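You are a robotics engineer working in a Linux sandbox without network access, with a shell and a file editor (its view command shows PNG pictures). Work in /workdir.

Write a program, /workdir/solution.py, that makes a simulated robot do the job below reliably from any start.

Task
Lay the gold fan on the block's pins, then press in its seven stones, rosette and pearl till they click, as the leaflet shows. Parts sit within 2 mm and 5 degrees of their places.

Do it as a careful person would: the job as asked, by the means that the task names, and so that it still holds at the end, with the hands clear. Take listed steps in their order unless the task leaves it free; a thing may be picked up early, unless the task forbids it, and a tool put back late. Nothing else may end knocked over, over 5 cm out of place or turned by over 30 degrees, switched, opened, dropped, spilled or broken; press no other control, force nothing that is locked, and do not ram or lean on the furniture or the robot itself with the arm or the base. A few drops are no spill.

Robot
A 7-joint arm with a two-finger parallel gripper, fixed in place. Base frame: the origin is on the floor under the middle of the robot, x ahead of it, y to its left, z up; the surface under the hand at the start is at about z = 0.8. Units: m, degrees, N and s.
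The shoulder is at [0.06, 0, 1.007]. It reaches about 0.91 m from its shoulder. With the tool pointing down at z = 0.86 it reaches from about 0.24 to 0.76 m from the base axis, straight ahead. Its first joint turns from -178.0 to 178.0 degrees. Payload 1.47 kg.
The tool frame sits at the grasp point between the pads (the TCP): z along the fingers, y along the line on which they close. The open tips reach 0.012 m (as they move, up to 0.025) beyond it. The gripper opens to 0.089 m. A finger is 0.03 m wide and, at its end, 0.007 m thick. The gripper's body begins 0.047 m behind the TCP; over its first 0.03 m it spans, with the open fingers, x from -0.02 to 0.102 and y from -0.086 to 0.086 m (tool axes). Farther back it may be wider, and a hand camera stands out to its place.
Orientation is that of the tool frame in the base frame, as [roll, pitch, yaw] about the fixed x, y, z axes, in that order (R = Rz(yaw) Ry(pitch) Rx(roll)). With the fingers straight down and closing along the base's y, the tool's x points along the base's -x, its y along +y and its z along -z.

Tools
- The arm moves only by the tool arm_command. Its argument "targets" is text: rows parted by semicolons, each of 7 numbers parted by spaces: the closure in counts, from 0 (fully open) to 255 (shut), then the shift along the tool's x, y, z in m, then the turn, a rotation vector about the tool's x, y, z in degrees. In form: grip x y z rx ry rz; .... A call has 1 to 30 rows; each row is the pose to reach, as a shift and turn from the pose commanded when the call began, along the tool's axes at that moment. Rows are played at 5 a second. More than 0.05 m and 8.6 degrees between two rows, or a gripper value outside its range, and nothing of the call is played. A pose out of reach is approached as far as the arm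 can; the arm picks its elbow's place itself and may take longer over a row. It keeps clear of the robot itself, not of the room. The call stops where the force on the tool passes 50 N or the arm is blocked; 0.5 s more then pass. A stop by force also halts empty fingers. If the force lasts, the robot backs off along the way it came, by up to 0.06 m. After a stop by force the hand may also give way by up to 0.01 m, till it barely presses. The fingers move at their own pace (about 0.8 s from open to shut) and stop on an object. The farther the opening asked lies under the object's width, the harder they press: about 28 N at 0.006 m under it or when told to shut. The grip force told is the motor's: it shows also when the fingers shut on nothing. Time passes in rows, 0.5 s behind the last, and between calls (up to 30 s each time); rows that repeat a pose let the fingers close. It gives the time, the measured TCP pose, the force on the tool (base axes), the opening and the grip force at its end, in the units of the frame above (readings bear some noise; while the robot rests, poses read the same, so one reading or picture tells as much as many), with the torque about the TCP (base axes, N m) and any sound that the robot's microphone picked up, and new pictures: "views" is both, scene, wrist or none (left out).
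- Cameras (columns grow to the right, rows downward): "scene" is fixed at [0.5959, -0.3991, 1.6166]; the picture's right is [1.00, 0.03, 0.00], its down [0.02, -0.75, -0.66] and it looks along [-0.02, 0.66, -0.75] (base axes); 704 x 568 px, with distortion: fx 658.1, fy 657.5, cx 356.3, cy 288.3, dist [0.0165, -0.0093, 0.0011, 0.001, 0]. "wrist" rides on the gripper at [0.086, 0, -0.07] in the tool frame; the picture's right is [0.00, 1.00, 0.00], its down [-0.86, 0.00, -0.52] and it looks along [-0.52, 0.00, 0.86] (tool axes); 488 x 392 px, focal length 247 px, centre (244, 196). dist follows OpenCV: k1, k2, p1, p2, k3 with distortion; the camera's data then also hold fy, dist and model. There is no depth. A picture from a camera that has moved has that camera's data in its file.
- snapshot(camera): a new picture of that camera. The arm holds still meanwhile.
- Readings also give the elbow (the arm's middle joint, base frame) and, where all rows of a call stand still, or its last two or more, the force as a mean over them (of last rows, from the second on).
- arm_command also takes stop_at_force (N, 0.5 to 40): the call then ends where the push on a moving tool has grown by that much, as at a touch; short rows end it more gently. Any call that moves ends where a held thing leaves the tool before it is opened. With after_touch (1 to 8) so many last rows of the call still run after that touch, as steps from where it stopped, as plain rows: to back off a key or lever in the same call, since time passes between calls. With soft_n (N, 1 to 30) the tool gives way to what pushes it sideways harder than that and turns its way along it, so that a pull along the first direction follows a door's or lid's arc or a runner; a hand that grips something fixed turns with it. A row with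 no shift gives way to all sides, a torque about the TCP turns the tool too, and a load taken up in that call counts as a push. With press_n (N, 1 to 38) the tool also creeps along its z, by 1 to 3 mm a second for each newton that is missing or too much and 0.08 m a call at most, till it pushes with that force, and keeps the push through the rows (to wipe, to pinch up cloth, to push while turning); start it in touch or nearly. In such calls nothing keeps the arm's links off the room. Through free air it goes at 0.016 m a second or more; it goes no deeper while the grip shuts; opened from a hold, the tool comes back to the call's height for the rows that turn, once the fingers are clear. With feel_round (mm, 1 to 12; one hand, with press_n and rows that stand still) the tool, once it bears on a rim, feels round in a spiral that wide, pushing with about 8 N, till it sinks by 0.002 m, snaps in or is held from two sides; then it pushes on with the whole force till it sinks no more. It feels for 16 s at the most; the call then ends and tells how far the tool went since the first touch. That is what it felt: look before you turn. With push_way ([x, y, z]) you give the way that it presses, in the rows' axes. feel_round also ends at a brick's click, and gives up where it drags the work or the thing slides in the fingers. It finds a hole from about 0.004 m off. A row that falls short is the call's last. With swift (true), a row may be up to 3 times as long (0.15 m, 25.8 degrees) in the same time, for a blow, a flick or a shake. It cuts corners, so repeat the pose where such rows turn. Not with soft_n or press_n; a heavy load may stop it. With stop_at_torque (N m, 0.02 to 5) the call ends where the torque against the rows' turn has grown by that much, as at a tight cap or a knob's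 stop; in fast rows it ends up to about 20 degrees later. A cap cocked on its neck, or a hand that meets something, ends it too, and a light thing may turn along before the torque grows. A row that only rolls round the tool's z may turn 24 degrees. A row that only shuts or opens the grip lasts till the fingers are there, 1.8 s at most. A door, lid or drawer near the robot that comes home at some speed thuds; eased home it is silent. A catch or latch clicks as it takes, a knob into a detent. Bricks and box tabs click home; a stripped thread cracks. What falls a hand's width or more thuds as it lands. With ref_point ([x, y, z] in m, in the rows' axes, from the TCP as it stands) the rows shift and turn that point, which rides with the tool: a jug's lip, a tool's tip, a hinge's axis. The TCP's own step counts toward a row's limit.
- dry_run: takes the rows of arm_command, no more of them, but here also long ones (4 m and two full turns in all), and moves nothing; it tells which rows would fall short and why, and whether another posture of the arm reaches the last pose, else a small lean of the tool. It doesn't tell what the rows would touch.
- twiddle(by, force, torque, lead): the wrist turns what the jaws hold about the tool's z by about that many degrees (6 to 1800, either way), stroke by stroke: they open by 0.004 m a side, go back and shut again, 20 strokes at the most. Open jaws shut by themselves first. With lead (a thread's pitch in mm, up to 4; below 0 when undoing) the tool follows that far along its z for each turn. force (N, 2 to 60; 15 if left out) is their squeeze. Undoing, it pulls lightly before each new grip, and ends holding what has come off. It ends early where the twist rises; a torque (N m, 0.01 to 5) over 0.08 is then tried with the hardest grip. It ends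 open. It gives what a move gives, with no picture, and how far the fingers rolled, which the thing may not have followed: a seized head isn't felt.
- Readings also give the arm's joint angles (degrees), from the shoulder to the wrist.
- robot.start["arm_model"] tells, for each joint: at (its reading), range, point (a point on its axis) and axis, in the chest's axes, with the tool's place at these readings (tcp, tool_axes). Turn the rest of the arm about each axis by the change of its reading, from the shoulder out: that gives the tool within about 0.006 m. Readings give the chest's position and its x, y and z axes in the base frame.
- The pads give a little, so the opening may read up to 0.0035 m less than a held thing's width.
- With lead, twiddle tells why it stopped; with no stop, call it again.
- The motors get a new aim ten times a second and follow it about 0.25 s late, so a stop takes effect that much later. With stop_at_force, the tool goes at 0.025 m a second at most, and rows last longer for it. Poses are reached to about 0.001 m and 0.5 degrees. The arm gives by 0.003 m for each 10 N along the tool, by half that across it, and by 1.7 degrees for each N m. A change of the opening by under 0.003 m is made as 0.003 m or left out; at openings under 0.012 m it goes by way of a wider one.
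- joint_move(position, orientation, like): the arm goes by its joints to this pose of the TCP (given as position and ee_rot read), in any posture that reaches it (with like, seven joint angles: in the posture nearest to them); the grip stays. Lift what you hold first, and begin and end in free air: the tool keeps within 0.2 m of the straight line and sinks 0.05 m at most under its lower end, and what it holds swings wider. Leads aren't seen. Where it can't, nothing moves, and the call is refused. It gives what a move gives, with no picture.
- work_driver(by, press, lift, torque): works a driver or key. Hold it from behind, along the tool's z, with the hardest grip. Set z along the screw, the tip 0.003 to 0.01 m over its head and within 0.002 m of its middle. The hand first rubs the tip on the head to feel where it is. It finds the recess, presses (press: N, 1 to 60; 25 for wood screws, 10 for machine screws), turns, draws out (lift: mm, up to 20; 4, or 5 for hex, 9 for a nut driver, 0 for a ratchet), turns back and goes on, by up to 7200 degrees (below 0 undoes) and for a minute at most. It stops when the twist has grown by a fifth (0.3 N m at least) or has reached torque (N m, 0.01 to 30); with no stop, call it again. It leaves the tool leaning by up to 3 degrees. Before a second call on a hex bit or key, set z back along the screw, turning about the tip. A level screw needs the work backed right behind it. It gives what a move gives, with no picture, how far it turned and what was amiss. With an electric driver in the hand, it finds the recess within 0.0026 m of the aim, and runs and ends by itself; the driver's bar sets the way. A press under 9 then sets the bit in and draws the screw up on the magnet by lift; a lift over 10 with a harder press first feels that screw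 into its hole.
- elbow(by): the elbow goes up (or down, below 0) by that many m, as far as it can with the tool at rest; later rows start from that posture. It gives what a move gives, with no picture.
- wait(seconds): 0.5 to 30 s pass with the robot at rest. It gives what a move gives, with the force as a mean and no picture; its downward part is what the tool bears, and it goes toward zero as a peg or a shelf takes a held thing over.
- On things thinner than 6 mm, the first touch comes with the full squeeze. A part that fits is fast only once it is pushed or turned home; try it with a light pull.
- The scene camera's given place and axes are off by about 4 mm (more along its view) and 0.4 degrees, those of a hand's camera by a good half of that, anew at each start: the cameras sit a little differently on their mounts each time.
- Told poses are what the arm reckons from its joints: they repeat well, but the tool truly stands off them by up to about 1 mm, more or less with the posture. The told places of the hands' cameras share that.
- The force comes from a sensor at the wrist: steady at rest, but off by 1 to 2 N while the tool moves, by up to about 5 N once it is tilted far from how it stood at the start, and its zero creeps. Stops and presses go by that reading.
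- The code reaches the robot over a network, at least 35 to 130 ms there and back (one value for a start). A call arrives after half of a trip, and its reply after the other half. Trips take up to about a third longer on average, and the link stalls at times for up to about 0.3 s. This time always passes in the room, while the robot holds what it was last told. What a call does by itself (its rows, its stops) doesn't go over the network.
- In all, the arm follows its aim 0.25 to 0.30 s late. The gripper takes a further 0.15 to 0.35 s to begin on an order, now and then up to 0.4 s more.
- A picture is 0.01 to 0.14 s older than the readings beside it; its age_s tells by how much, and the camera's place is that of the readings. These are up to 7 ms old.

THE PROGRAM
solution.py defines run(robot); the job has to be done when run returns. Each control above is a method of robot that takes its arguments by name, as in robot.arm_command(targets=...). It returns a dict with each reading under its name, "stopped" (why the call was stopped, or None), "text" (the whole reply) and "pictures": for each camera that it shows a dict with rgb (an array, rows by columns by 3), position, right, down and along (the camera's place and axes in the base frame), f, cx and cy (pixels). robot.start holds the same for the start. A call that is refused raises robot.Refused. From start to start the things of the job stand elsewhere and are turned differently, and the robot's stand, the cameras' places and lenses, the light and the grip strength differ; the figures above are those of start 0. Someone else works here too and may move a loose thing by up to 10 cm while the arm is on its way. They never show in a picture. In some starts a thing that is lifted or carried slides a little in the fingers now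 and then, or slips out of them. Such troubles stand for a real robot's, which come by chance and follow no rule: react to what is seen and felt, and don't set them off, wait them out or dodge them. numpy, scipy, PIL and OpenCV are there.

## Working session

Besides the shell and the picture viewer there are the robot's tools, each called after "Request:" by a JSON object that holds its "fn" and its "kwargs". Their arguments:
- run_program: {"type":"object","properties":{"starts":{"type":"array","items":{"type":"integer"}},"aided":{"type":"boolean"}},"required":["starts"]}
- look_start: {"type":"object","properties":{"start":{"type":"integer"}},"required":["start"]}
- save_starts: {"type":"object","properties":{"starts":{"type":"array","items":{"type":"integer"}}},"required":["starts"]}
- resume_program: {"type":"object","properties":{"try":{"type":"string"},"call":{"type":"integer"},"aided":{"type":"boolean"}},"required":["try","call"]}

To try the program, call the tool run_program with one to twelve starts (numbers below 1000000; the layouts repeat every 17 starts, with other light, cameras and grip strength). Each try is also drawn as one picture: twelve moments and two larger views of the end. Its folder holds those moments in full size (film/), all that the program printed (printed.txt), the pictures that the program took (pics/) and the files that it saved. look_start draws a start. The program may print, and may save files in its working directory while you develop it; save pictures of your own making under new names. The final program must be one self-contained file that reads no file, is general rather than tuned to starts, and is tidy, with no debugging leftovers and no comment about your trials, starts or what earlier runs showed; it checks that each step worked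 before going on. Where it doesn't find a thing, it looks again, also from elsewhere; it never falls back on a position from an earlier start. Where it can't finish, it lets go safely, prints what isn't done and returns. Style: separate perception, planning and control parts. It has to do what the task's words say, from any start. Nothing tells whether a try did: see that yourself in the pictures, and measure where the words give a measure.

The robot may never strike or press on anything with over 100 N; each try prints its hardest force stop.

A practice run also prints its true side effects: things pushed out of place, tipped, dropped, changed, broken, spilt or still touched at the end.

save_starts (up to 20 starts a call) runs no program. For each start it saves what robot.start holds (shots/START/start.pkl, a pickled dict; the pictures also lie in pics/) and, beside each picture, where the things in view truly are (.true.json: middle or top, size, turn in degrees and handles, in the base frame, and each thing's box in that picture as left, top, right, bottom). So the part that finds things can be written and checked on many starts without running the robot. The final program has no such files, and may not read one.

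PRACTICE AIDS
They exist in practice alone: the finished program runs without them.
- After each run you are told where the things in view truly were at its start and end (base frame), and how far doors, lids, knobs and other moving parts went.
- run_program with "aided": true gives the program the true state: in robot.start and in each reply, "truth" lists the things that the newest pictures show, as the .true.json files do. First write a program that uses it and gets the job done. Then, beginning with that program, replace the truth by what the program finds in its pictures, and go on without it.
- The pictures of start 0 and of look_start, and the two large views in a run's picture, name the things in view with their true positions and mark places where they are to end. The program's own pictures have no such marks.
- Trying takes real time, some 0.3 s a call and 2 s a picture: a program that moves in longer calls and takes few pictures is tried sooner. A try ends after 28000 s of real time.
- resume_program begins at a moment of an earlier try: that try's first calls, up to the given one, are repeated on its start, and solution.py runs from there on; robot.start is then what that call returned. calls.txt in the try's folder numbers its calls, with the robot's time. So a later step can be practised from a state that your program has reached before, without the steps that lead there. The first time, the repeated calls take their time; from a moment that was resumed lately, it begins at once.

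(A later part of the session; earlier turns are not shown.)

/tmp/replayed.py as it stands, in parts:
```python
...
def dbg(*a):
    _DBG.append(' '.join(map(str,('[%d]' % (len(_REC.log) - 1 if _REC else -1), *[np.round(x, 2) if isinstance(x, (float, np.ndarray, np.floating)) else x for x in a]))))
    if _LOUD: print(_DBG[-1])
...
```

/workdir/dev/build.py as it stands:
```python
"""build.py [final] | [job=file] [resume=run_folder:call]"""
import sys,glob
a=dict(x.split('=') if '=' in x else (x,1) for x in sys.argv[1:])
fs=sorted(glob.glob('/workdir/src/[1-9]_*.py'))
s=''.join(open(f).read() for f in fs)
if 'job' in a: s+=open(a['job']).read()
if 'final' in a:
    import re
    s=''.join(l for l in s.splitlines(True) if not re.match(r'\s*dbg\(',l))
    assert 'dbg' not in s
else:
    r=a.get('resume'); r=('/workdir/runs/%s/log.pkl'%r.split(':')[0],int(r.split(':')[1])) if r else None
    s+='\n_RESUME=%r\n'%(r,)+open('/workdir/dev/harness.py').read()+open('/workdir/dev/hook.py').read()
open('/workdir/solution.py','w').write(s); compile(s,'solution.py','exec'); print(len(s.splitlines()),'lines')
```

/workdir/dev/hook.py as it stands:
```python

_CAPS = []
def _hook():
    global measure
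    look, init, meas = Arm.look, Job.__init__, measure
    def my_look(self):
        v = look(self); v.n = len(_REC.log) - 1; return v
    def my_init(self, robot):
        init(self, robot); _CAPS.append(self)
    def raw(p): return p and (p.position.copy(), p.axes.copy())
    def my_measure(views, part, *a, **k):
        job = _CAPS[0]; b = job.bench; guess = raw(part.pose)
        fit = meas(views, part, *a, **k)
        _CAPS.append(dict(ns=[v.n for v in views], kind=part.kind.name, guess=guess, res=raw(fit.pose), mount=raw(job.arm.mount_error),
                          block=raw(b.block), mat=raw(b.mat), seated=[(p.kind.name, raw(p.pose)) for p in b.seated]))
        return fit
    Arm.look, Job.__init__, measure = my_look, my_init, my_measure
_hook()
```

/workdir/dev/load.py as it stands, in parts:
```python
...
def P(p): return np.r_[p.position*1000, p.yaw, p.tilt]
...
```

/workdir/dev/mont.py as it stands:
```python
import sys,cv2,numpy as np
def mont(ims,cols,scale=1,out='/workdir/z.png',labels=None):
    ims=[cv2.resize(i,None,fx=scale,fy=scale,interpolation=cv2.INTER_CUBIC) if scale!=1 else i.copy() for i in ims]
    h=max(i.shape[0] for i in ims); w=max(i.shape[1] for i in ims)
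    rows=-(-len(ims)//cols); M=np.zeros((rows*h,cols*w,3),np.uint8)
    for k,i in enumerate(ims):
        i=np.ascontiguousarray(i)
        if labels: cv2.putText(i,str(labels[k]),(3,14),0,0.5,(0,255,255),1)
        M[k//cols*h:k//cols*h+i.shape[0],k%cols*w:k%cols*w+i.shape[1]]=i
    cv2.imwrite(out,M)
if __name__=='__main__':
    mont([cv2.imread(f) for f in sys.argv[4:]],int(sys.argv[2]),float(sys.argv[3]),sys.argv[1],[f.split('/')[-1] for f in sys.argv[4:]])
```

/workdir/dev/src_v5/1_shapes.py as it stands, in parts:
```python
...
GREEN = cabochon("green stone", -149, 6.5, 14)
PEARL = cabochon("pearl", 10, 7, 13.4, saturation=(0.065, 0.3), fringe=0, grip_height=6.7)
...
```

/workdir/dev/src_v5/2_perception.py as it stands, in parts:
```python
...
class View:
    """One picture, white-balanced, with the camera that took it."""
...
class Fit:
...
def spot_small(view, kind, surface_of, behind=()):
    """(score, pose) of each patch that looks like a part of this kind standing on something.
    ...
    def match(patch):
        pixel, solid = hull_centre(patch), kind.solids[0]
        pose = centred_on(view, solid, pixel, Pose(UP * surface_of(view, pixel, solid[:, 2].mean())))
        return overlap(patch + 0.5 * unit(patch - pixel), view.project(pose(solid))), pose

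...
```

Request:
{"fn": "run_program", "kwargs": {"starts": [56,57,58,59,60,61,62,63,64,65,66,67]}}

```text
start 56: the program ran to its end; ended at 465 s after 242 calls; force stops 0; side effects: none; picture: runs/031_start56/film.png
truly, at the start (base frame, m): fan setting middle [0.338, 0.485, 0.807], turned 104.0 degrees; green stone middle [0.583, 0.253, 0.81], turned -117.0 degrees; blue stone middle [0.737, 0.117, 0.81], turned 52.0 degrees; purple stone middle [0.483, 0.41, 0.808], turned 59.0 degrees; red stone middle [0.578, 0.179, 0.808], turned -175.0 degrees; purple stone middle [0.812, 0.103, 0.808], turned -93.0 degrees; blue stone middle [0.447, 0.316, 0.807], turned -40.0 degrees; green stone middle [0.756, 0.027, 0.807], turned 150.0 degrees; rosette middle [0.635, 0.228, 0.809], turned -35.0 degrees; pearl middle [0.75, 0.203, 0.807], turned -165.0 degrees
truly, at the end (base frame, m): fan setting middle [0.544, 0.459, 0.827], turned -45.0 degrees; green stone middle [0.574, 0.418, 0.83], turned -70.0 degrees; blue stone middle [0.524, 0.493, 0.83], turned -147.0 degrees; purple stone middle [0.576, 0.46, 0.831], turned 139.0 degrees; red stone middle [0.564, 0.478, 0.831], turned -82.0 degrees; purple stone middle [0.546, 0.49, 0.831], turned -134.0 degrees; blue stone middle [0.579, 0.439, 0.83], turned 18.0 degrees; green stone middle [0.503, 0.488, 0.83], turned 172.0 degrees; rosette middle [0.527, 0.441, 0.834], turned 46.0 degrees; pearl middle [0.527, 0.441, 0.844], turned -136.0 degrees; leaflet middle [0.83, 0.299, 0.933], turned -45.0 degrees; clamp nut middle [0.276, 0.749, 0.877], turned -45.0 degrees; pouring funnel middle [0.209, 0.706, 0.893], turned -45.0 degrees
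truly, parts that move: left low cupboard door turns from 0 (shut) to 108 (open) degrees: 0 at the start, 0 to 0 on the way, 0 at the end; right low cupboard door turns from 0 (shut) to 108 (open) degrees: 0 at the start, 0 to 0 on the way, 0 at the end
Done: the fan lies on its pins and all nine parts are pressed home.

start 57: the program ran to its end; ended at 423 s after 227 calls; force stops 0; side effects: none; picture: runs/031_start57/film.png
truly, at the start (base frame, m): fan setting middle [0.311, 0.358, 0.807], turned 138.0 degrees; green stone middle [0.52, 0.22, 0.81], turned -40.0 degrees; blue stone middle [0.587, 0.217, 0.809], turned 31.0 degrees; purple stone middle [0.456, 0.3, 0.808], turned -27.0 degrees; red stone middle [0.578, 0.156, 0.811], turned 124.0 degrees; purple stone middle [0.569, 0.043, 0.808], turned 170.0 degrees; blue stone middle [0.716, 0.01, 0.807], turned 143.0 degrees; green stone middle [0.405, 0.317, 0.807], turned -70.0 degrees; rosette middle [0.437, 0.131, 0.806], turned -1.0 degrees; pearl middle [0.669, 0.074, 0.807], turned -9.0 degrees
truly, at the end (base frame, m): fan setting middle [0.438, 0.424, 0.827], turned -45.0 degrees; green stone middle [0.397, 0.453, 0.83], turned -37.0 degrees; blue stone middle [0.472, 0.404, 0.83], turned -179.0 degrees; purple stone middle [0.469, 0.425, 0.831], turned 29.0 degrees; red stone middle [0.458, 0.443, 0.831], turned -138.0 degrees; purple stone middle [0.439, 0.455, 0.831], turned 132.0 degrees; blue stone middle [0.418, 0.459, 0.83], turned 130.0 degrees; green stone middle [0.467, 0.383, 0.83], turned -40.0 degrees; rosette middle [0.421, 0.407, 0.834], turned 76.0 degrees; pearl middle [0.421, 0.407, 0.844], turned 113.0 degrees; leaflet middle [0.724, 0.264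, 0.933], turned -45.0 degrees
truly, parts that move: left low cupboard door turns from 0 (shut) to 108 (open) degrees: 0 at the start, 0 to 0 on the way, 0 at the end; right low cupboard door turns from 0 (shut) to 108 (open) degrees: 0 at the start, 0 to 0 on the way, 0 at the end
Done: the fan lies on its pins and all nine parts are pressed home.

start 58: the program ran to its end; ended at 384 s after 209 calls; force stops 0; side effects: none; picture: runs/031_start58/film.png
truly, at the start (base frame, m): fan setting middle [0.258, 0.365, 0.807], turned -147.0 degrees; green stone middle [0.44, 0.208, 0.807], turned 78.0 degrees; blue stone middle [0.398, 0.195, 0.807], turned 101.0 degrees; purple stone middle [0.704, 0.027, 0.808], turned -46.0 degrees; red stone middle [0.62, 0.036, 0.811], turned -42.0 degrees; purple stone middle [0.393, 0.296, 0.808], turned 141.0 degrees; blue stone middle [0.528, 0.054, 0.81], turned -113.0 degrees; green stone middle [0.398, 0.254, 0.807], turned -69.0 degrees; rosette middle [0.475, 0.16, 0.809], turned -81.0 degrees; pearl middle [0.559, 0.125, 0.81], turned 177.0 degrees; leaflet middle [0.724, 0.193, 0.933], turned -45.0 degrees
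truly, at the end (base frame, m): fan setting middle [0.438, 0.353, 0.827], turned -45.0 degrees; green stone middle [0.397, 0.382, 0.83], turned 69.0 degrees; blue stone middle [0.473, 0.333, 0.83], turned 171.0 degrees; purple stone middle [0.44, 0.384, 0.831], turned -151.0 degrees; red stone middle [0.458, 0.372, 0.831], turned 64.0 degrees; purple stone middle [0.47, 0.354, 0.831], turned -144.0 degrees; blue stone middle [0.418, 0.387, 0.83], turned 53.0 degrees; green stone middle [0.468, 0.312, 0.83], turned -36.0 degrees; rosette middle [0.421, 0.335, 0.834], turned 15.0 degrees; pearl middle [0.421, 0.335, 0.844], turned 157.0 degrees; leaflet middle [0.724, 0.193, 0.933], turned -45.0 degrees; clamp nut middle [0.17, 0.643, 0.877], turned -45.0 degrees; pouring funnel middle [0.103, 0.6, 0.893], turned -45.0 degrees
truly, parts that move: left low cupboard door turns from 0 (shut) to 108 (open) degrees: 0 at the start, 0 to 0 on the way, 0 at the end; right low cupboard door turns from 0 (shut) to 108 (open) degrees: 0 at the start, 0 to 0 on the way, 0 at the end
Done: the fan lies on its pins and all nine parts are pressed home.

start 59: the program ran to its end; ended at 422 s after 215 calls; force stops 0; side effects: none; picture: runs/031_start59/film.png
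truly, at the start (base frame, m): fan setting middle [0.314, 0.535, 0.807], turned -103.0 degrees; green stone middle [0.584, 0.115, 0.81], turned 163.0 degrees; blue stone middle [0.428, 0.3, 0.807], turned 137.0 degrees; purple stone middle [0.421, 0.351, 0.808], turned -150.0 degrees; red stone middle [0.606, 0.147, 0.811], turned -79.0 degrees; purple stone middle [0.479, 0.247, 0.811], turned 40.0 degrees; blue stone middle [0.625, 0.186, 0.807], turned -81.0 degrees; green stone middle [0.46, 0.319, 0.807], turned -53.0 degrees; rosette middle [0.535, 0.21, 0.809], turned -57.0 degrees; pearl middle [0.453, 0.151, 0.807], turned -152.0 degrees; leaflet middle [0.724, 0.264, 0.933], turned -45.0 degrees
truly, at the end (base frame, m): fan setting middle [0.437, 0.424, 0.827], turned -45.0 degrees; green stone middle [0.397, 0.453, 0.83], turned -169.0 degrees; blue stone middle [0.472, 0.404, 0.83], turned 177.0 degrees; purple stone middle [0.469, 0.425, 0.831], turned -76.0 degrees; red stone middle [0.457, 0.443, 0.831], turned 12.0 degrees; purple stone middle [0.439, 0.455, 0.831], turned -20.0 degrees; blue stone middle [0.418, 0.459, 0.83], turned -174.0 degrees; green stone middle [0.467, 0.383, 0.83], turned -73.0 degrees; rosette middle [0.42, 0.407, 0.834], turned 43.0 degrees; pearl middle [0.42, 0.407, 0.844], turned -58.0 degrees; leaflet middle [0.724, 0.264, 0.933], turned -45.0 degrees; clamp nut middle [0.17, 0.714, 0.877], turned -45.0 degrees; pouring funnel middle [0.103, 0.671, 0.893], turned -45.0 degrees
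truly, parts that move: right low cupboard door turns from 0 (shut) to 108 (open) degrees: 0 at the start, 0 to 0 on the way, 0 at the end; left low cupboard door turns from 0 (shut) to 108 (open) degrees: 0 at the start, 0 to 0 on the way, 0 at the end
Trouble: the red stone is not where it was.
Done: the fan lies on its pins and all nine parts are pressed home.

start 60: the program ran to its end; ended at 440 s after 227 calls; force stops 0; side effects: none; picture: runs/031_start60/film.png
truly, at the start (base frame, m): fan setting middle [0.328, 0.338, 0.807], turned -47.0 degrees; green stone middle [0.624, 0.062, 0.807], turned 25.0 degrees; blue stone middle [0.353, 0.521, 0.807], turned -99.0 degrees; purple stone middle [0.592, 0.116, 0.811], turned -35.0 degrees; red stone middle [0.283, 0.275, 0.807], turned -20.0 degrees; purple stone middle [0.55, 0.175, 0.811], turned -58.0 degrees; blue stone middle [0.662, 0.03, 0.807], turned -62.0 degrees; green stone middle [0.432, 0.34, 0.807], turned 36.0 degrees; rosette middle [0.534, 0.248, 0.809], turned -39.0 degrees; pearl middle [0.643, 0.17, 0.807], turned 71.0 degrees; leaflet middle [0.724, 0.264, 0.933], turned -45.0 degrees
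truly, at the end (base frame, m): fan setting middle [0.438, 0.424, 0.827], turned -45.0 degrees; green stone middle [0.397, 0.453, 0.83], turned 45.0 degrees; blue stone middle [0.418, 0.459, 0.83], turned 11.0 degrees; purple stone middle [0.439, 0.455, 0.831], turned 101.0 degrees; red stone middle [0.458, 0.443, 0.831], turned 49.0 degrees; purple stone middle [0.469, 0.425, 0.831], turned 48.0 degrees; blue stone middle [0.473, 0.404, 0.83], turned 38.0 degrees; green stone middle [0.467, 0.383, 0.83], turned 57.0 degrees; rosette middle [0.421, 0.407, 0.834], turned 166.0 degrees; pearl middle [0.421, 0.407, 0.844], turned -78.0 degrees; leaflet middle [0.724, 0.264, 0.933], turned -45.0 degrees; clamp nut middle [0.17, 0.714, 0.877], turned -45.0 degrees; pouring funnel middle [0.103, 0.671, 0.893], turned -45.0 degrees
truly, parts that move: left low cupboard door turns from 0 (shut) to 108 (open) degrees: 0 at the start, 0 to 0 on the way, 0 at the end; right low cupboard door turns from 0 (shut) to 108 (open) degrees: 0 at the start, 0 to 0 on the way, 0 at the end
Done: the fan lies on its pins and all nine parts are pressed home.

start 61: the program ran to its end; ended at 447 s after 241 calls; force stops 0; side effects: none; picture: runs/031_start61/film.png
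truly, at the start (base frame, m): fan setting middle [0.366, 0.399, 0.807], turned -19.0 degrees; green stone middle [0.451, 0.213, 0.807], turned 130.0 degrees; blue stone middle [0.661, 0.054, 0.807], turned -19.0 degrees; purple stone middle [0.664, 0.212, 0.809], turned 6.0 degrees; red stone middle [0.511, 0.148, 0.808], turned 153.0 degrees; purple stone middle [0.463, 0.331, 0.808], turned 30.0 degrees; blue stone middle [0.718, 0.087, 0.807], turned -118.0 degrees; green stone middle [0.52, 0.279, 0.81], turned 67.0 degrees; rosette middle [0.473, 0.254, 0.809], turned -139.0 degrees; pearl middle [0.571, 0.199, 0.81], turned -85.0 degrees; leaflet middle [0.759, 0.299, 0.933], turned -45.0 degrees
truly, at the end (base frame, m): fan setting middle [0.473, 0.459, 0.827], turned -45.0 degrees; green stone middle [0.433, 0.488, 0.83], turned 121.0 degrees; blue stone middle [0.454, 0.494, 0.83], turned 165.0 degrees; purple stone middle [0.475, 0.49, 0.831], turned 71.0 degrees; red stone middle [0.493, 0.479, 0.831], turned -107.0 degrees; purple stone middle [0.505, 0.46, 0.831], turned 111.0 degrees; blue stone middle [0.508, 0.439, 0.83], turned -65.0 degrees; green stone middle [0.503, 0.418, 0.83], turned 110.0 degrees; rosette middle [0.456, 0.442, 0.834], turned -74.0 degrees; pearl middle [0.456, 0.442, 0.844], turned 9.0 degrees; leaflet middle [0.759, 0.299, 0.933], turned -45.0 degrees; clamp nut middle [0.205, 0.749, 0.877], turned -45.0 degrees; pouring funnel middle [0.138, 0.706, 0.893], turned -45.0 degrees
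truly, parts that move: left low cupboard door turns from 0 (shut) to 108 (open) degrees: 0 at the start, 0 to 0 on the way, 0 at the end; right low cupboard door turns from 0 (shut) to 108 (open) degrees: 0 at the start, 0 to 0 on the way, 0 at the end
Trouble: the fan is not where it was.
Done: the fan lies on its pins and all nine parts are pressed home.

start 62: the program ran to its end; ended at 414 s after 220 calls; force stops 0; side effects: none; picture: runs/031_start62/film.png
truly, at the start (base frame, m): fan setting middle [0.301, 0.459, 0.807], turned -75.0 degrees; green stone middle [0.572, 0.217, 0.81], turned 77.0 degrees; blue stone middle [0.677, 0.134, 0.807], turned 109.0 degrees; purple stone middle [0.569, 0.086, 0.808], turned -4.0 degrees; red stone middle [0.538, 0.25, 0.811], turned 99.0 degrees; purple stone middle [0.458, 0.284, 0.811], turned 98.0 degrees; blue stone middle [0.623, 0.092, 0.807], turned -52.0 degrees; green stone middle [0.414, 0.358, 0.807], turned 157.0 degrees; rosette middle [0.528, 0.146, 0.806], turned 14.0 degrees; pearl middle [0.507, 0.274, 0.81], turned -16.0 degrees
truly, at the end (base frame, m): fan setting middle [0.438, 0.494, 0.827], turned -45.0 degrees; green stone middle [0.397, 0.523, 0.83], turned 69.0 degrees; blue stone middle [0.473, 0.474, 0.83], turned -178.0 degrees; purple stone middle [0.44, 0.525, 0.831], turned -49.0 degrees; red stone middle [0.458, 0.514, 0.831], turned -137.0 degrees; purple stone middle [0.47, 0.496, 0.831], turned -174.0 degrees; blue stone middle [0.418, 0.529, 0.83], turned -74.0 degrees; green stone middle [0.467, 0.453, 0.83], turned 177.0 degrees; rosette middle [0.421, 0.477, 0.834], turned -45.0 degrees; pearl middle [0.421, 0.477, 0.844], turned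 77.0 degrees; leaflet middle [0.724, 0.335, 0.933], turned -45.0 degrees; clamp nut middle [0.17, 0.785, 0.877], turned -45.0 degrees; pouring funnel middle [0.103, 0.742, 0.893], turned -45.0 degrees
truly, parts that move: left low cupboard door turns from 0 (shut) to 108 (open) degrees: 0 at the start, 0 to 0 on the way, 0 at the end; right low cupboard door turns from 0 (shut) to 108 (open) degrees: 0 at the start, 0 to 0 on the way, 0 at the end
Trouble: the fan is not where it was.
Done: the fan lies on its pins and all nine parts are pressed home.

start 63: the program ran to its end; ended at 450 s after 228 calls; force stops 0; side effects: none; picture: runs/031_start63/film.png
truly, at the start (base frame, m): fan setting middle [0.266, 0.232, 0.807], turned -174.0 degrees; green stone middle [0.515, -0.001, 0.807], turned 6.0 degrees; blue stone middle [0.341, 0.402, 0.807], turned 40.0 degrees; purple stone middle [0.582, -0.042, 0.808], turned 1.0 degrees; red stone middle [0.53, 0.137, 0.811], turned 93.0 degrees; purple stone middle [0.489, 0.4, 0.808], turned 175.0 degrees; blue stone middle [0.437, 0.076, 0.807], turned -102.0 degrees; green stone middle [0.653, -0.004, 0.807], turned -62.0 degrees; rosette middle [0.71, -0.024, 0.806], turned 132.0 degrees; pearl middle [0.692, 0.019, 0.807], turned -167.0 degrees
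truly, at the end (base frame, m): fan setting middle [0.438, 0.354, 0.827], turned -45.0 degrees; green stone middle [0.467, 0.313, 0.83], turned 85.0 degrees; blue stone middle [0.472, 0.334, 0.83], turned 127.0 degrees; purple stone middle [0.439, 0.385, 0.831], turned -24.0 degrees; red stone middle [0.457, 0.373, 0.831], turned -176.0 degrees; purple stone middle [0.469, 0.355, 0.831], turned -163.0 degrees; blue stone middle [0.418, 0.388, 0.83], turned -120.0 degrees; green stone middle [0.397, 0.383, 0.83], turned -41.0 degrees; rosette middle [0.42, 0.336, 0.834], turned -105.0 degrees; pearl middle [0.42, 0.336, 0.844], turned -37.0 degrees; leaflet middle [0.718, 0.198, 0.933], turned -44.0 degrees; clamp nut middle [0.17, 0.643, 0.877], turned -45.0 degrees; pouring funnel middle [0.103, 0.6, 0.893], turned -45.0 degrees
truly, parts that move: left low cupboard door turns from 0 (shut) to 108 (open) degrees: 0 at the start, 0 to 0 on the way, 0 at the end; right low cupboard door turns from 0 (shut) to 108 (open) degrees: 0 at the start, 0 to 0 on the way, 0 at the end
Done: the fan lies on its pins and all nine parts are pressed home.

start 64: the program ran to its end; ended at 454 s after 227 calls; force stops 0; side effects: none; picture: runs/031_start64/film.png
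truly, at the start (base frame, m): fan setting middle [0.341, 0.481, 0.807], turned 173.0 degrees; green stone middle [0.519, 0.316, 0.81], turned -95.0 degrees; blue stone middle [0.408, 0.302, 0.807], turned 157.0 degrees; purple stone middle [0.553, 0.286, 0.811], turned -14.0 degrees; red stone middle [0.698, 0.139, 0.808], turned -112.0 degrees; purple stone middle [0.632, 0.139, 0.808], turned 156.0 degrees; blue stone middle [0.657, 0.223, 0.807], turned 49.0 degrees; green stone middle [0.452, 0.367, 0.81], turned -113.0 degrees; rosette middle [0.522, 0.209, 0.806], turned -121.0 degrees; pearl middle [0.404, 0.361, 0.808], turned 176.0 degrees
truly, at the end (base frame, m): fan setting middle [0.438, 0.565, 0.827], turned -45.0 degrees; green stone middle [0.397, 0.594, 0.83], turned -105.0 degrees; blue stone middle [0.473, 0.545, 0.83], turned 64.0 degrees; purple stone middle [0.469, 0.566, 0.831], turned 79.0 degrees; red stone middle [0.458, 0.584, 0.831], turned -13.0 degrees; purple stone middle [0.439, 0.596, 0.831], turned -63.0 degrees; blue stone middle [0.418, 0.599, 0.83], turned 39.0 degrees; green stone middle [0.467, 0.524, 0.83], turned -100.0 degrees; rosette middle [0.421, 0.548, 0.834], turned -15.0 degrees; pearl middle [0.421, 0.548, 0.844], turned -102.0 degrees; leaflet middle [0.709, 0.407, 0.933], turned -46.0 degrees
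truly, parts that move: left low cupboard door turns from 0 (shut) to 108 (open) degrees: 0 at the start, 0 to 0 on the way, 0 at the end; right low cupboard door turns from 0 (shut) to 108 (open) degrees: 0 at the start, 0 to 0 on the way, 0 at the end
Done: the fan lies on its pins and all nine parts are pressed home.

start 65: the program ran to its end; ended at 436 s after 226 calls; force stops 0; side effects: none; picture: runs/031_start65/film.png
truly, at the start (base frame, m): fan setting middle [0.285, 0.336, 0.807], turned -155.0 degrees; green stone middle [0.518, 0.123, 0.81], turned -39.0 degrees; blue stone middle [0.744, -0.02, 0.807], turned -77.0 degrees; purple stone middle [0.658, -0.01, 0.808], turned 58.0 degrees; red stone middle [0.484, 0.047, 0.808], turned 89.0 degrees; purple stone middle [0.533, 0.008, 0.808], turned -159.0 degrees; blue stone middle [0.591, 0.042, 0.81], turned 26.0 degrees; green stone middle [0.374, 0.292, 0.807], turned 120.0 degrees; rosette middle [0.471, 0.229, 0.808], turned -1.0 degrees; pearl middle [0.582, -0.053, 0.807], turned -147.0 degrees
truly, at the end (base frame, m): fan setting middle [0.438, 0.353, 0.827], turned -45.0 degrees; green stone middle [0.397, 0.382, 0.83], turned -27.0 degrees; blue stone middle [0.418, 0.388, 0.83], turned 31.0 degrees; purple stone middle [0.439, 0.385, 0.831], turned 25.0 degrees; red stone middle [0.458, 0.373, 0.831], turned -166.0 degrees; purple stone middle [0.469, 0.355, 0.831], turned -45.0 degrees; blue stone middle [0.473, 0.333, 0.83], turned 99.0 degrees; green stone middle [0.467, 0.312, 0.83], turned 146.0 degrees; rosette middle [0.421, 0.336, 0.834], turned 166.0 degrees; pearl middle [0.421, 0.336, 0.844], turned 126.0 degrees; leaflet middle [0.724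, 0.194, 0.933], turned -45.0 degrees; clamp nut middle [0.17, 0.643, 0.877], turned -45.0 degrees; pouring funnel middle [0.103, 0.6, 0.893], turned -45.0 degrees
truly, parts that move: left low cupboard door turns from 0 (shut) to 108 (open) degrees: 0 at the start, 0 to 0 on the way, 0 at the end; right low cupboard door turns from 0 (shut) to 108 (open) degrees: 0 at the start, 0 to 0 on the way, 0 at the end
Done: the fan lies on its pins and all nine parts are pressed home.

start 66: the program ran to its end; ended at 477 s after 232 calls; force stops 0; side effects: none; picture: runs/031_start66/film.png
truly, at the start (base frame, m): fan setting middle [0.282, 0.428, 0.807], turned 126.0 degrees; green stone middle [0.59, 0.097, 0.807], turned 119.0 degrees; blue stone middle [0.365, 0.218, 0.807], turned 75.0 degrees; purple stone middle [0.638, 0.124, 0.808], turned -73.0 degrees; red stone middle [0.42, 0.323, 0.811], turned 58.0 degrees; purple stone middle [0.621, 0.179, 0.808], turned 2.0 degrees; blue stone middle [0.421, 0.174, 0.807], turned -34.0 degrees; green stone middle [0.509, 0.277, 0.81], turned -133.0 degrees; rosette middle [0.353, 0.338, 0.806], turned 57.0 degrees; pearl middle [0.469, 0.268, 0.81], turned 172.0 degrees; pouring funnel middle [0.032, 0.742, 0.893], turned -45.0 degrees; mould table middle [-0.109, 0.725, 0.907], turned -45.0 degrees; clamp nut middle [0.099, 0.785, 0.877], turned -45.0 degrees
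truly, at the end (base frame, m): fan setting middle [0.367, 0.495, 0.827], turned -45.0 degrees; green stone middle [0.396, 0.454, 0.83], turned 170.0 degrees; blue stone middle [0.401, 0.475, 0.83], turned -5.0 degrees; purple stone middle [0.368, 0.526, 0.831], turned 78.0 degrees; red stone middle [0.386, 0.514, 0.831], turned 175.0 degrees; purple stone middle [0.398, 0.496, 0.831], turned -1.0 degrees; blue stone middle [0.347, 0.529, 0.83], turned -67.0 degrees; green stone middle [0.326, 0.524, 0.83], turned -128.0 degrees; rosette middle [0.35, 0.477, 0.834], turned -135.0 degrees; pearl middle [0.35, 0.477, 0.844], turned -76.0 degrees; leaflet middle [0.639, 0.351, 0.933], turned -46.0 degrees; clamp nut middle [0.099, 0.785, 0.877], turned -45.0 degrees; pouring funnel middle [0.032, 0.742, 0.893], turned -45.0 degrees
truly, parts that move: left low cupboard door turns from 0 (shut) to 108 (open) degrees: 0 at the start, 0 to 0 on the way, 0 at the end; right low cupboard door turns from 0 (shut) to 108 (open) degrees: 0 at the start, 0 to 0 on the way, 0 at the end
Trouble: the fingers closed to 0 mm instead of on the green stone.
Trouble: the green stone is not where it was.
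Done: the fan lies on its pins and all nine parts are pressed home.

start 67: the program ran to its end; ended at 408 s after 228 calls; force stops 0; side effects: none; picture: runs/031_start67/film.png
truly, at the start (base frame, m): fan setting middle [0.232, 0.404, 0.807], turned -17.0 degrees; green stone middle [0.48, 0.181, 0.81], turned 117.0 degrees; blue stone middle [0.433, 0.12, 0.809], turned -7.0 degrees; purple stone middle [0.62, 0.012, 0.808], turned -7.0 degrees; red stone middle [0.618, 0.072, 0.808], turned -57.0 degrees; purple stone middle [0.375, 0.294, 0.808], turned 18.0 degrees; blue stone middle [0.527, 0.08, 0.81], turned 142.0 degrees; green stone middle [0.468, 0.253, 0.81], turned -137.0 degrees; rosette middle [0.427, 0.201, 0.809], turned -117.0 degrees; pearl middle [0.426, 0.264, 0.81], turned 83.0 degrees; leaflet middle [0.653, 0.264, 0.933], turned -45.0 degrees
truly, at the end (base frame, m): fan setting middle [0.367, 0.424, 0.827], turned -45.0 degrees; green stone middle [0.326, 0.453, 0.83], turned 121.0 degrees; blue stone middle [0.402, 0.404, 0.83], turned 35.0 degrees; purple stone middle [0.368, 0.455, 0.831], turned -46.0 degrees; red stone middle [0.386, 0.444, 0.831], turned 78.0 degrees; purple stone middle [0.398, 0.426, 0.831], turned 77.0 degrees; blue stone middle [0.347, 0.459, 0.83], turned 127.0 degrees; green stone middle [0.396, 0.383, 0.83], turned -38.0 degrees; rosette middle [0.35, 0.407, 0.834], turned -13.0 degrees; pearl middle [0.35, 0.407, 0.844], turned -148.0 degrees; leaflet middle [0.653, 0.264, 0.933], turned -45.0 degrees; clamp nut middle [0.099, 0.714, 0.877], turned -45.0 degrees; pouring funnel middle [0.032, 0.671, 0.893], turned -45.0 degrees
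truly, parts that move: left low cupboard door turns from 0 (shut) to 108 (open) degrees: 0 at the start, 0 to 0 on the way, 0 at the end; right low cupboard door turns from 0 (shut) to 108 (open) degrees: 0 at the start, 0 to 0 on the way, 0 at the end
Done: the fan lies on its pins and all nine parts are pressed home.
```

```bash
cd /workdir && cat dev/v8.py; python3 dev/v8.py '031_*'; ls runs/031_start66/pics | wc -l; ls runs/031_start66/pics | grep png | tr '\n' ' '; cat runs/031_start66/printed.txt
```

```text
import cv2,glob,sys,numpy as np
sift=cv2.SIFT_create(); bf=cv2.BFMatcher()
for run in sorted(r for p in sys.argv[1:] for r in glob.glob('/workdir/runs/'+p)):
    fs=sorted(f for f in glob.glob(run+'/film/*') if 'wrist' not in f)
    ims=[cv2.imread(f,0) for f in fs]; ims=[i for i in ims if i is not None and i.shape==ims[0].shape]
    if len(ims)<6: continue
    h,w=ims[0].shape; out=[]
    best=None
    for a in ims[:2]:
      m=np.zeros_like(a); m[int(.12*h):int(.5*h),int(.2*w):int(.52*w)]=255
      k0,d0=sift.detectAndCompute(a,m)
      for b in ims[-3:]:
        k1,d1=sift.detectAndCompute(b,None)
        g=[x for x,y in bf.knnMatch(d0,d1,k=2) if x.distance<.6*y.distance]
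        D=np.array([np.subtract(k1[x.trainIdx].pt,k0[x.queryIdx].pt) for x in g])
        if len(g)>20 and (best is None or len(g)>best[0]*.7): best=(len(g),np.median(D,axis=0).round(2))
    print(run[-11:],best)
031_start56 (93, array([-0., -0.]))
031_start57 (139, array([0., 0.]))
031_start58 (55, array([ 0.01, -0.01]))
031_start59 (27, array([-0.01, -0.  ]))
031_start60 (22, array([ 0.01, -0.02]))
031_start61 (48, array([-0.,  0.]))
031_start62 None
031_start63 None
031_start64 (90, array([0., 0.]))
031_start65 (29, array([0.  , 0.01]))
031_start66 (36, array([ 0.  , -0.01]))
031_start67 (27, array([-0.01,  0.06]))
108
000_scene.png 000_wrist.png 003_wrist.png 006_wrist.png 008_wrist.png 011_wrist.png 013_wrist.png 016_wrist.png 020_wrist.png 025_wrist.png 028_wrist.png 033_wrist.png 040_wrist.png 046_wrist.png 050_wrist.png 052_wrist.png 057_wrist.png 064_wrist.png 076_wrist.png 078_wrist.png 083_wrist.png 091_wrist.png 101_wrist.png 103_wrist.png 108_wrist.png 115_wrist.png 125_wrist.png 128_wrist.png 133_wrist.png 138_wrist.png 148_wrist.png 150_wrist.png 154_wrist.png 160_wrist.png 169_wrist.png 171_wrist.png 180_wrist.png 186_wrist.png 189_wrist.png 191_wrist.png 196_wrist.png 201_wrist.png 210_wrist.png 212_wrist.png 217_wrist.png 222_wrist.png 231_wrist.png 233_wrist.png 237_wrist.png 243_wrist.png 256_wrist.png 258_wrist.png 262_wrist.png 267_wrist.png Trouble: the fingers closed to 0 mm instead of on the green stone.
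Trouble: the green stone is not where it was.
Done: the fan lies on its pins and all nine parts are pressed home.
```

```bash
cd /workdir && ls runs/031_start66/film; grep -n "" runs/031_start66/calls.txt | sed -n 150,185p | cut -c1-100 | tr '\n' ';'; python3 - <<'E'
import cv2,numpy as np,glob
r='runs/031_start66/pics/'
ims=[cv2.imread(r+'%03d_wrist.png'%n) for n in (169,171,180,186,189,191)]
cv2.imwrite('z.png',np.vstack([np.hstack(ims[:3]),np.hstack(ims[3:])]))
rows=[]
for s in (62,63,64,66):
    fs=sorted(f for f in glob.glob('runs/031_start%d/film/*'%s) if 'wrist' not in f)
    a=cv2.imread(fs[0]); b=[i for i in map(cv2.imread,fs) if i is not None and i.shape==a.shape][-1]
    rows.append(cv2.resize(np.hstack([a,b,cv2.absdiff(a,b)*2]),(1200,320)))
cv2.imwrite('z2.png',np.vstack(rows))
E
```

```text
00_0s.png
01_24s.png
02_50s.png
03_73s.png
04_98s.png
05_132s.png
06_158s.png
07_204s.png
08_253s.png
09_316s.png
10_397s.png
11_477s.png
150:150 319.2 s arm_command;151:151 319.3 s snapshot;152:152 323.6 s arm_command;153:153 328.2 s arm_command;154:154 328.3 s snapshot;155:155 332.3 s arm_command;156:156 332.4 s snapshot;157:157 337.1 s arm_command;158:158 338.9 s arm_command;159:159 340.5 s arm_command;160:160 340.5 s snapshot;161:161 341.6 s arm_command;162:162 347.3 s arm_command;163:163 352.3 s arm_command;164:164 353.9 s arm_command;165:165 354.0 s snapshot;166:166 355.7 s arm_command;167:167 357.1 s arm_command;168:168 360.3 s arm_command;169:169 361.6 s arm_command;170:170 362.9 s arm_command;171:171 366.5 s arm_command;172:172 370.1 s arm_command;173:173 370.2 s snapshot;174:174 373.5 s arm_command;175:175 373.5 s snapshot;176:176 377.3 s arm_command;177:177 379.1 s arm_command;178:178 380.5 s arm_command;179:179 380.6 s snapshot;180:180 381.6 s arm_command;181:181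 387.4 s arm_command;182:182 392.2 s arm_command;183:183 393.8 s arm_command;184:184 393.9 s snapshot;185:185 395.6 s arm_command;
```

View /workdir/z.png

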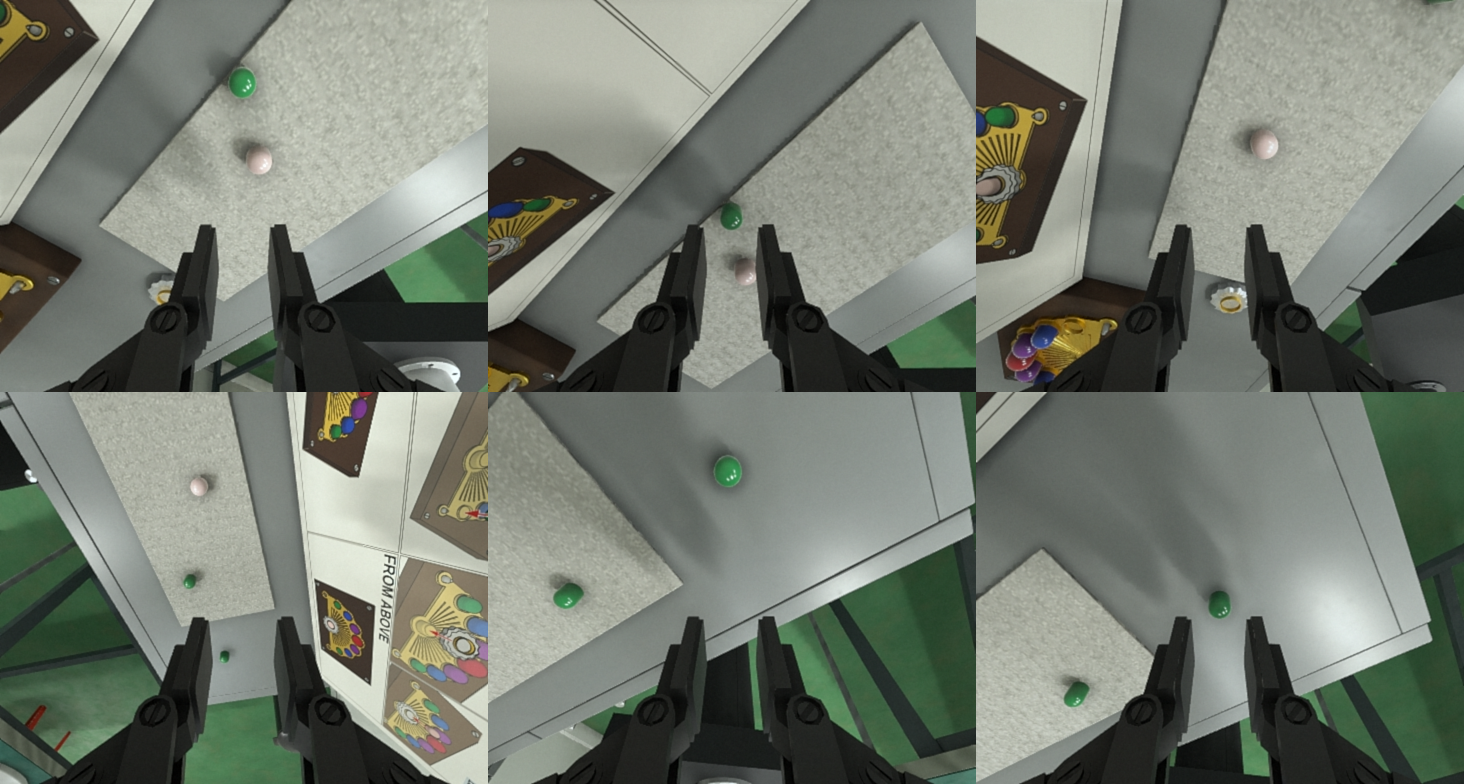

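View /workdir/z2.png

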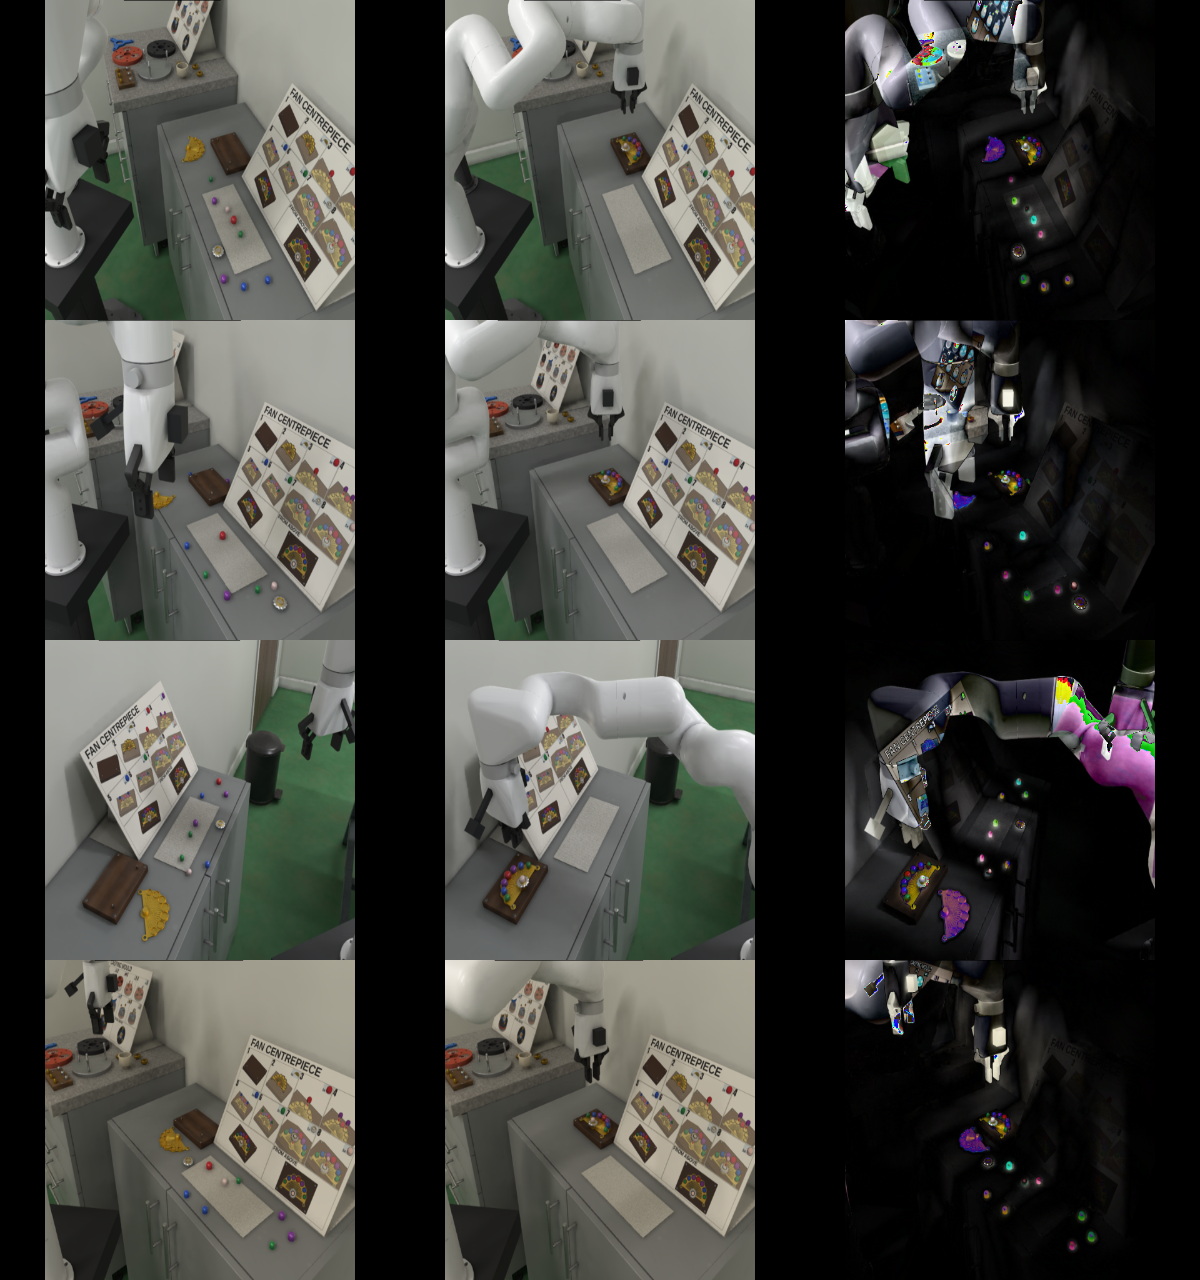

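```bash
cd /workdir && python3 dev/build.py; sed -n 128,150p runs/031_start66/calls.txt | tr '\n' ';'
```

```text
1882 lines
128 273.4 s snapshot;129 275.1 s arm_command;130 276.7 s arm_command;131 279.9 s arm_command;132 281.3 s arm_command;133 282.5 s arm_command;134 286.4 s arm_command;135 290.0 s arm_command;136 290.1 s snapshot;137 294.5 s arm_command;138 294.6 s snapshot;139 299.5 s arm_command;140 301.3 s arm_command;141 302.9 s arm_command;142 304.3 s arm_command;143 305.5 s arm_command;144 307.5 s arm_command;145 310.1 s arm_command;146 310.2 s snapshot;147 311.7 s arm_command;148 312.9 s arm_command;149 316.2 s arm_command;150 319.2 s arm_command;
```

Request:
{"fn": "run_program", "kwargs": {"starts": [66], "aided": true}}

```text
start 66: the program ran to its end; ended at 421 s after 216 calls; force stops 0; side effects: none; picture: runs/032_start66/film.png
truly, at the start (base frame, m): fan setting middle [0.282, 0.428, 0.807], turned 126.0 degrees; green stone middle [0.59, 0.097, 0.807], turned 119.0 degrees; blue stone middle [0.365, 0.218, 0.807], turned 75.0 degrees; purple stone middle [0.638, 0.124, 0.808], turned -73.0 degrees; red stone middle [0.42, 0.323, 0.811], turned 58.0 degrees; purple stone middle [0.621, 0.179, 0.808], turned 2.0 degrees; blue stone middle [0.421, 0.174, 0.807], turned -34.0 degrees; green stone middle [0.509, 0.277, 0.81], turned -133.0 degrees; rosette middle [0.353, 0.338, 0.806], turned 57.0 degrees; pearl middle [0.469, 0.268, 0.81], turned 172.0 degrees; pouring funnel middle [0.032, 0.742, 0.893], turned -45.0 degrees; mould table middle [-0.109, 0.725, 0.907], turned -45.0 degrees; clamp nut middle [0.099, 0.785, 0.877], turned -45.0 degrees
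truly, at the end (base frame, m): fan setting middle [0.367, 0.495, 0.827], turned -45.0 degrees; green stone middle [0.326, 0.524, 0.83], turned 128.0 degrees; blue stone middle [0.402, 0.475, 0.83], turned -5.0 degrees; purple stone middle [0.368, 0.526, 0.831], turned 80.0 degrees; red stone middle [0.387, 0.515, 0.831], turned 175.0 degrees; purple stone middle [0.398, 0.496, 0.831], turned 174.0 degrees; blue stone middle [0.347, 0.53, 0.83], turned -67.0 degrees; green stone middle [0.396, 0.454, 0.83], turned -64.0 degrees; rosette middle [0.35, 0.478, 0.834], turned -135.0 degrees; pearl middle [0.35, 0.478, 0.844], turned -76.0 degrees; leaflet middle [0.639, 0.351, 0.933], turned -46.0 degrees; clamp nut middle [0.099, 0.785, 0.877], turned -45.0 degrees; pouring funnel middle [0.032, 0.742, 0.893], turned -45.0 degrees
truly, parts that move: left low cupboard door turns from 0 (shut) to 108 (open) degrees: 0 at the start, 0 to 0 on the way, 0 at the end; right low cupboard door turns from 0 (shut) to 108 (open) degrees: 0 at the start, 0 to 0 on the way, 0 at the end
Done: the fan lies on its pins and all nine parts are pressed home.
```

```bash
cd /workdir && cat > /tmp/a.py <<'E'
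exec(open('/workdir/dev/load.py').read())
def view(run,n,op=.025):
    j=json.load(open('/workdir/runs/%s/pics/%03d_wrist.json'%(run,n))); j['rgb']=cv2.imread('/workdir/runs/%s/pics/%03d_wrist.png'%(run,n))[...,::-1]
    return View(j,op)
for n in (169,171,180,186,189,191):
    v=view('031_start66',n)
    print(n,P(v.tool),[(round(s,2),(p.position*1000).round(0)) for s,p in spot_small(v,GREEN,lambda *a:.803)], [(p.position*1000).round(0) for s,p in spot_small(v,PEARL,lambda *a:.803)][:1])
E
python3 /tmp/a.py; grep -h -B3 -A3 "fingers closed to" runs/0[12]*/dbg.txt | cut -c1-150 | tail -60
```

```text
169 [439.27 276.67 871.43  -0.   179.72] [(0.9, array([509., 278., 803.])), (0.55, array([421., 117., 803.])), (0.51, array([220., 254., 803.]))] [array([468., 268., 803.])]
171 [501.17 277.02 856.97   0.21 172.16] [(0.94, array([507., 277., 803.]))] [array([465., 268., 803.])]
180 [444.28 306.07 871.83 -24.   179.9 ] [] [array([469., 268., 803.])]
186 [528.04 246.41 971.06 121.74 179.61] [(0.91, array([502., 175., 803.])), (0.81, array([591.,  96., 803.])), (0.78, array([822., 219., 803.])), (0.62, array([787., 316., 803.]))] [array([467., 267., 803.])]
189 [520.74  80.53 870.04  12.14 179.75] [(0.9, array([498., 183., 803.])), (0.89, array([591.,  98., 803.]))] []
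191 [583.37  95.67 855.05  12.11 176.38] [(0.95, array([589.,  97., 803.]))] []
[220] blue stone 2 [355.67 383.91 824.     0.     0.  ] 0.76 94 level 824.0
[220] grasp [356.71 379.02 854.1  102.   180.  ] 27.0 True [ 5.  -0.  22.3]
--
[232] blue stone 1 [356.32 384.31 824.     0.     0.  ] 0.78 52 level 824.0
[234] blue stone 2 [356.29 384.   824.     0.     0.  ] 0.8 100 level 824.0
[234] grasp [356.29 379.   854.1   90.   180.  ] 27.0 True [ 5.  -0.  22.3]
[237] trouble the fingers closed to 0 mm instead of on the blue stone
[242] blue stone 1 [357.48 385.15 824.     0.     0.  ] 0.84 56 level 824.0
[244] blue stone 2 [357.38 384.92 824.     0.     0.  ] 0.83 103 level 824.0
[244] grasp [357.9  379.95 854.1   96.   180.  ] 27.0 True [ 5.   0.  22.3]
--
[256] blue stone 1 [357.39 385.43 824.     0.     0.  ] 0.81 54 level 824.0
[258] blue stone 2 [357.32 385.17 824.     0.     0.  ] 0.77 96 level 824.0
[258] grasp [358.36 380.28 854.1  102.   180.  ] 27.0 True [ 5.  -0.  22.3]
[261] trouble the fingers closed to 0 mm instead of on the blue stone
[266] blue stone 1 [358.12 385.8  824.     0.     0.  ] 0.82 55 level 824.0
[268] blue stone 2 [358.11 385.48 824.     0.     0.  ] 0.85 105 level 824.0
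[268] grasp [358.63 380.51 854.1   96.   180.  ] 27.0 True [ 5.   0.  22.3]
[271] trouble the fingers closed to 0 mm instead of on the blue stone
[276] blue stone 1 [357.16 386.17 824.     0.     0.  ] 0.79 53 level 824.0
[278] blue stone 2 [357.09 385.92 824.     0.     0.  ] 0.82 102 level 824.0
[278] grasp [358.13 381.03 854.1  102.   180.  ] 27.0 True [ 5.  -0.  22.3]
--
[178] blue stone 1 [ 535.82  424.79  831.5  -120.     90.  ] 0.95 70 level 824.0
[180] blue stone 2 [ 536.08  424.63  831.5  -150.     90.  ] 0.85 112 level 824.0
[180] grasp [524.94 407.43 851.04  57.06 147.  ] 23.0 False [ 0.   0.  23.3]
[184] trouble the fingers closed to 0 mm instead of on the blue stone
[189] blue stone 1 [ 536.55  427.48  831.5  -150.     90.  ] 0.7 48 level 824.0
[191] blue stone 2 [532.63 421.52 824.     0.     0.  ] 0.66 75 level 824.0
[193] blue stone 2 [535.73 427.77 831.5  -90.    90.  ] 0.79 101 level 824.0
[195] blue stone 2 [ 536.39  427.52  831.5  -150.     90.  ] 0.67 84 level 824.0
[195] grasp [524.75 409.87 852.05  56.61 147.  ] 20.0 False [ 0.   0.  24.5]
[199] trouble the fingers closed to 0 mm instead of on the blue stone
[204] blue stone 1 [533.37 421.98 824.     0.     0.  ] 0.63 39 level 824.0
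[206] blue stone 2 [ 538.7   425.99  831.5  -150.     90.  ] 0.74 92 level 824.0
[208] blue stone 2 [533.46 422.06 824.     0.     0.  ] 0.56 68 level 824.0
--
[94] blue stone 1 [484.57 393.9  800.     0.     0.  ] 0.79 53 level 800.0
[96] blue stone 2 [484.72 393.92 800.     0.     0.  ] 0.72 92 level 800.0
[96] grasp [481.   390.57 830.1   42.   180.  ] 27.0 True [ 5.  -0.  22.3]
[99] trouble the fingers closed to 0 mm instead of on the blue stone
[104] trouble the blue stone is not where it was
[109] blue stone 1 [409.12 351.96 800.     0.     0.  ] 0.91 61 level 800.0
[111] blue stone 2 [409.16 352.07 800.     0.     0.  ] 0.67 86 level 800.0
--
[105] purple stone 1 [667.17  70.17 803.     0.     0.  ] 0.88 66 level 803.0
[107] purple stone 2 [667.07  70.35 803.     0.     0.  ] 0.79 111 level 803.0
[107] grasp [662.1   69.82 833.1    6.   180.  ] 29.0 True [ 5.   0.  22.3]
[110] trouble the fingers closed to 0 mm instead of on the purple stone
[115] trouble the purple stone is not where it was
[120] purple stone 1 [697.14  64.19 803.     0.     0.  ] 0.84 62 level 803.0
[122] purple stone 2 [697.11  64.3  803.     0.     0.  ] 0.8 112 level 803.0
--
[129] blue stone 1 [554.59 351.67 803.     0.     0.  ] 0.94 66 level 803.0
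[131] blue stone 2 [554.5  351.87 803.     0.     0.  ] 0.93 119 level 803.0
[131] grasp [554.5  356.69 833.99  90.   172.  ] 27.0 True [-8.   0.  22.3]
[134] trouble the fingers closed to 0 mm instead of on the blue stone
[139] trouble the blue stone is not where it was
[144] blue stone 1 [713.13 134.98 800.     0.     0.  ] 0.97 68 level 800.0
[146] blue stone 2 [713.27 134.92 800.     0.     0.  ] 0.98 127 level 800.0
```

```bash
cd /workdir && python3 - <<'E'
import glob,re,pickle,numpy as np
for f in sorted(glob.glob('runs/0[12]*/dbg.txt')):
    L=open(f).read().splitlines()
    for i,l in enumerate(L):
        m=re.match(r'\[(\d+)\] trouble the fingers closed to 0 mm instead of on the (.*)',l)
        if m and 'is not where' in L[i+1]:
            n=int(m[1]); log=pickle.load(open(f.replace('dbg.txt','log.pkl'),'rb'))
            print(f,n)
            for k in range(n-3,n+1):
                r=log[k]['reply']; print('  ',k,log[k]['name'],r.get('position'),r.get('grip_width'),r.get('heard'),[t['centre'] for t in r.get('truth') or [] if t['name'].startswith(m[2])])
E
```

```text
runs/028_start54/dbg.txt 99
   96 snapshot None None None [[0.779, 0.104, 0.807], [0.485, 0.393, 0.807]]
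   97 arm_command [0.4809, 0.3915, 0.8457] 0.0265 None [[0.779, 0.104, 0.807], [0.409, 0.351, 0.807]]
   98 arm_command [0.4808, 0.391, 0.8304] 0.0265 None [[0.779, 0.104, 0.807], [0.409, 0.351, 0.807]]
   99 arm_command [0.4808, 0.391, 0.8304] 0.0 None [[0.779, 0.104, 0.807], [0.409, 0.351, 0.807]]
runs/029_start51/dbg.txt 110
   107 snapshot None None None [[0.575, 0.39, 0.831], [0.668, 0.07, 0.811]]
   108 arm_command [0.6621, 0.0698, 0.8479] 0.0284 None [[0.575, 0.39, 0.831], [0.697, 0.064, 0.811]]
   109 arm_command [0.6619, 0.0696, 0.8327] 0.0284 None [[0.575, 0.39, 0.831], [0.697, 0.064, 0.811]]
   110 arm_command [0.6618, 0.0696, 0.8327] 0.0 None [[0.575, 0.39, 0.831], [0.697, 0.064, 0.811]]
runs/029_start53/dbg.txt 134
   131 snapshot None None None [[0.555, 0.352, 0.81], [0.714, 0.135, 0.807]]
   132 arm_command [0.5543, 0.3559, 0.8492] 0.0265 None [[0.565, 0.267, 0.81], [0.714, 0.135, 0.807]]
   133 arm_command [0.5541, 0.3567, 0.8337] 0.0265 None [[0.565, 0.267, 0.81], [0.714, 0.135, 0.807]]
   134 arm_command [0.5549, 0.3563, 0.8336] 0.0 None [[0.565, 0.267, 0.81], [0.714, 0.135, 0.807]]
```

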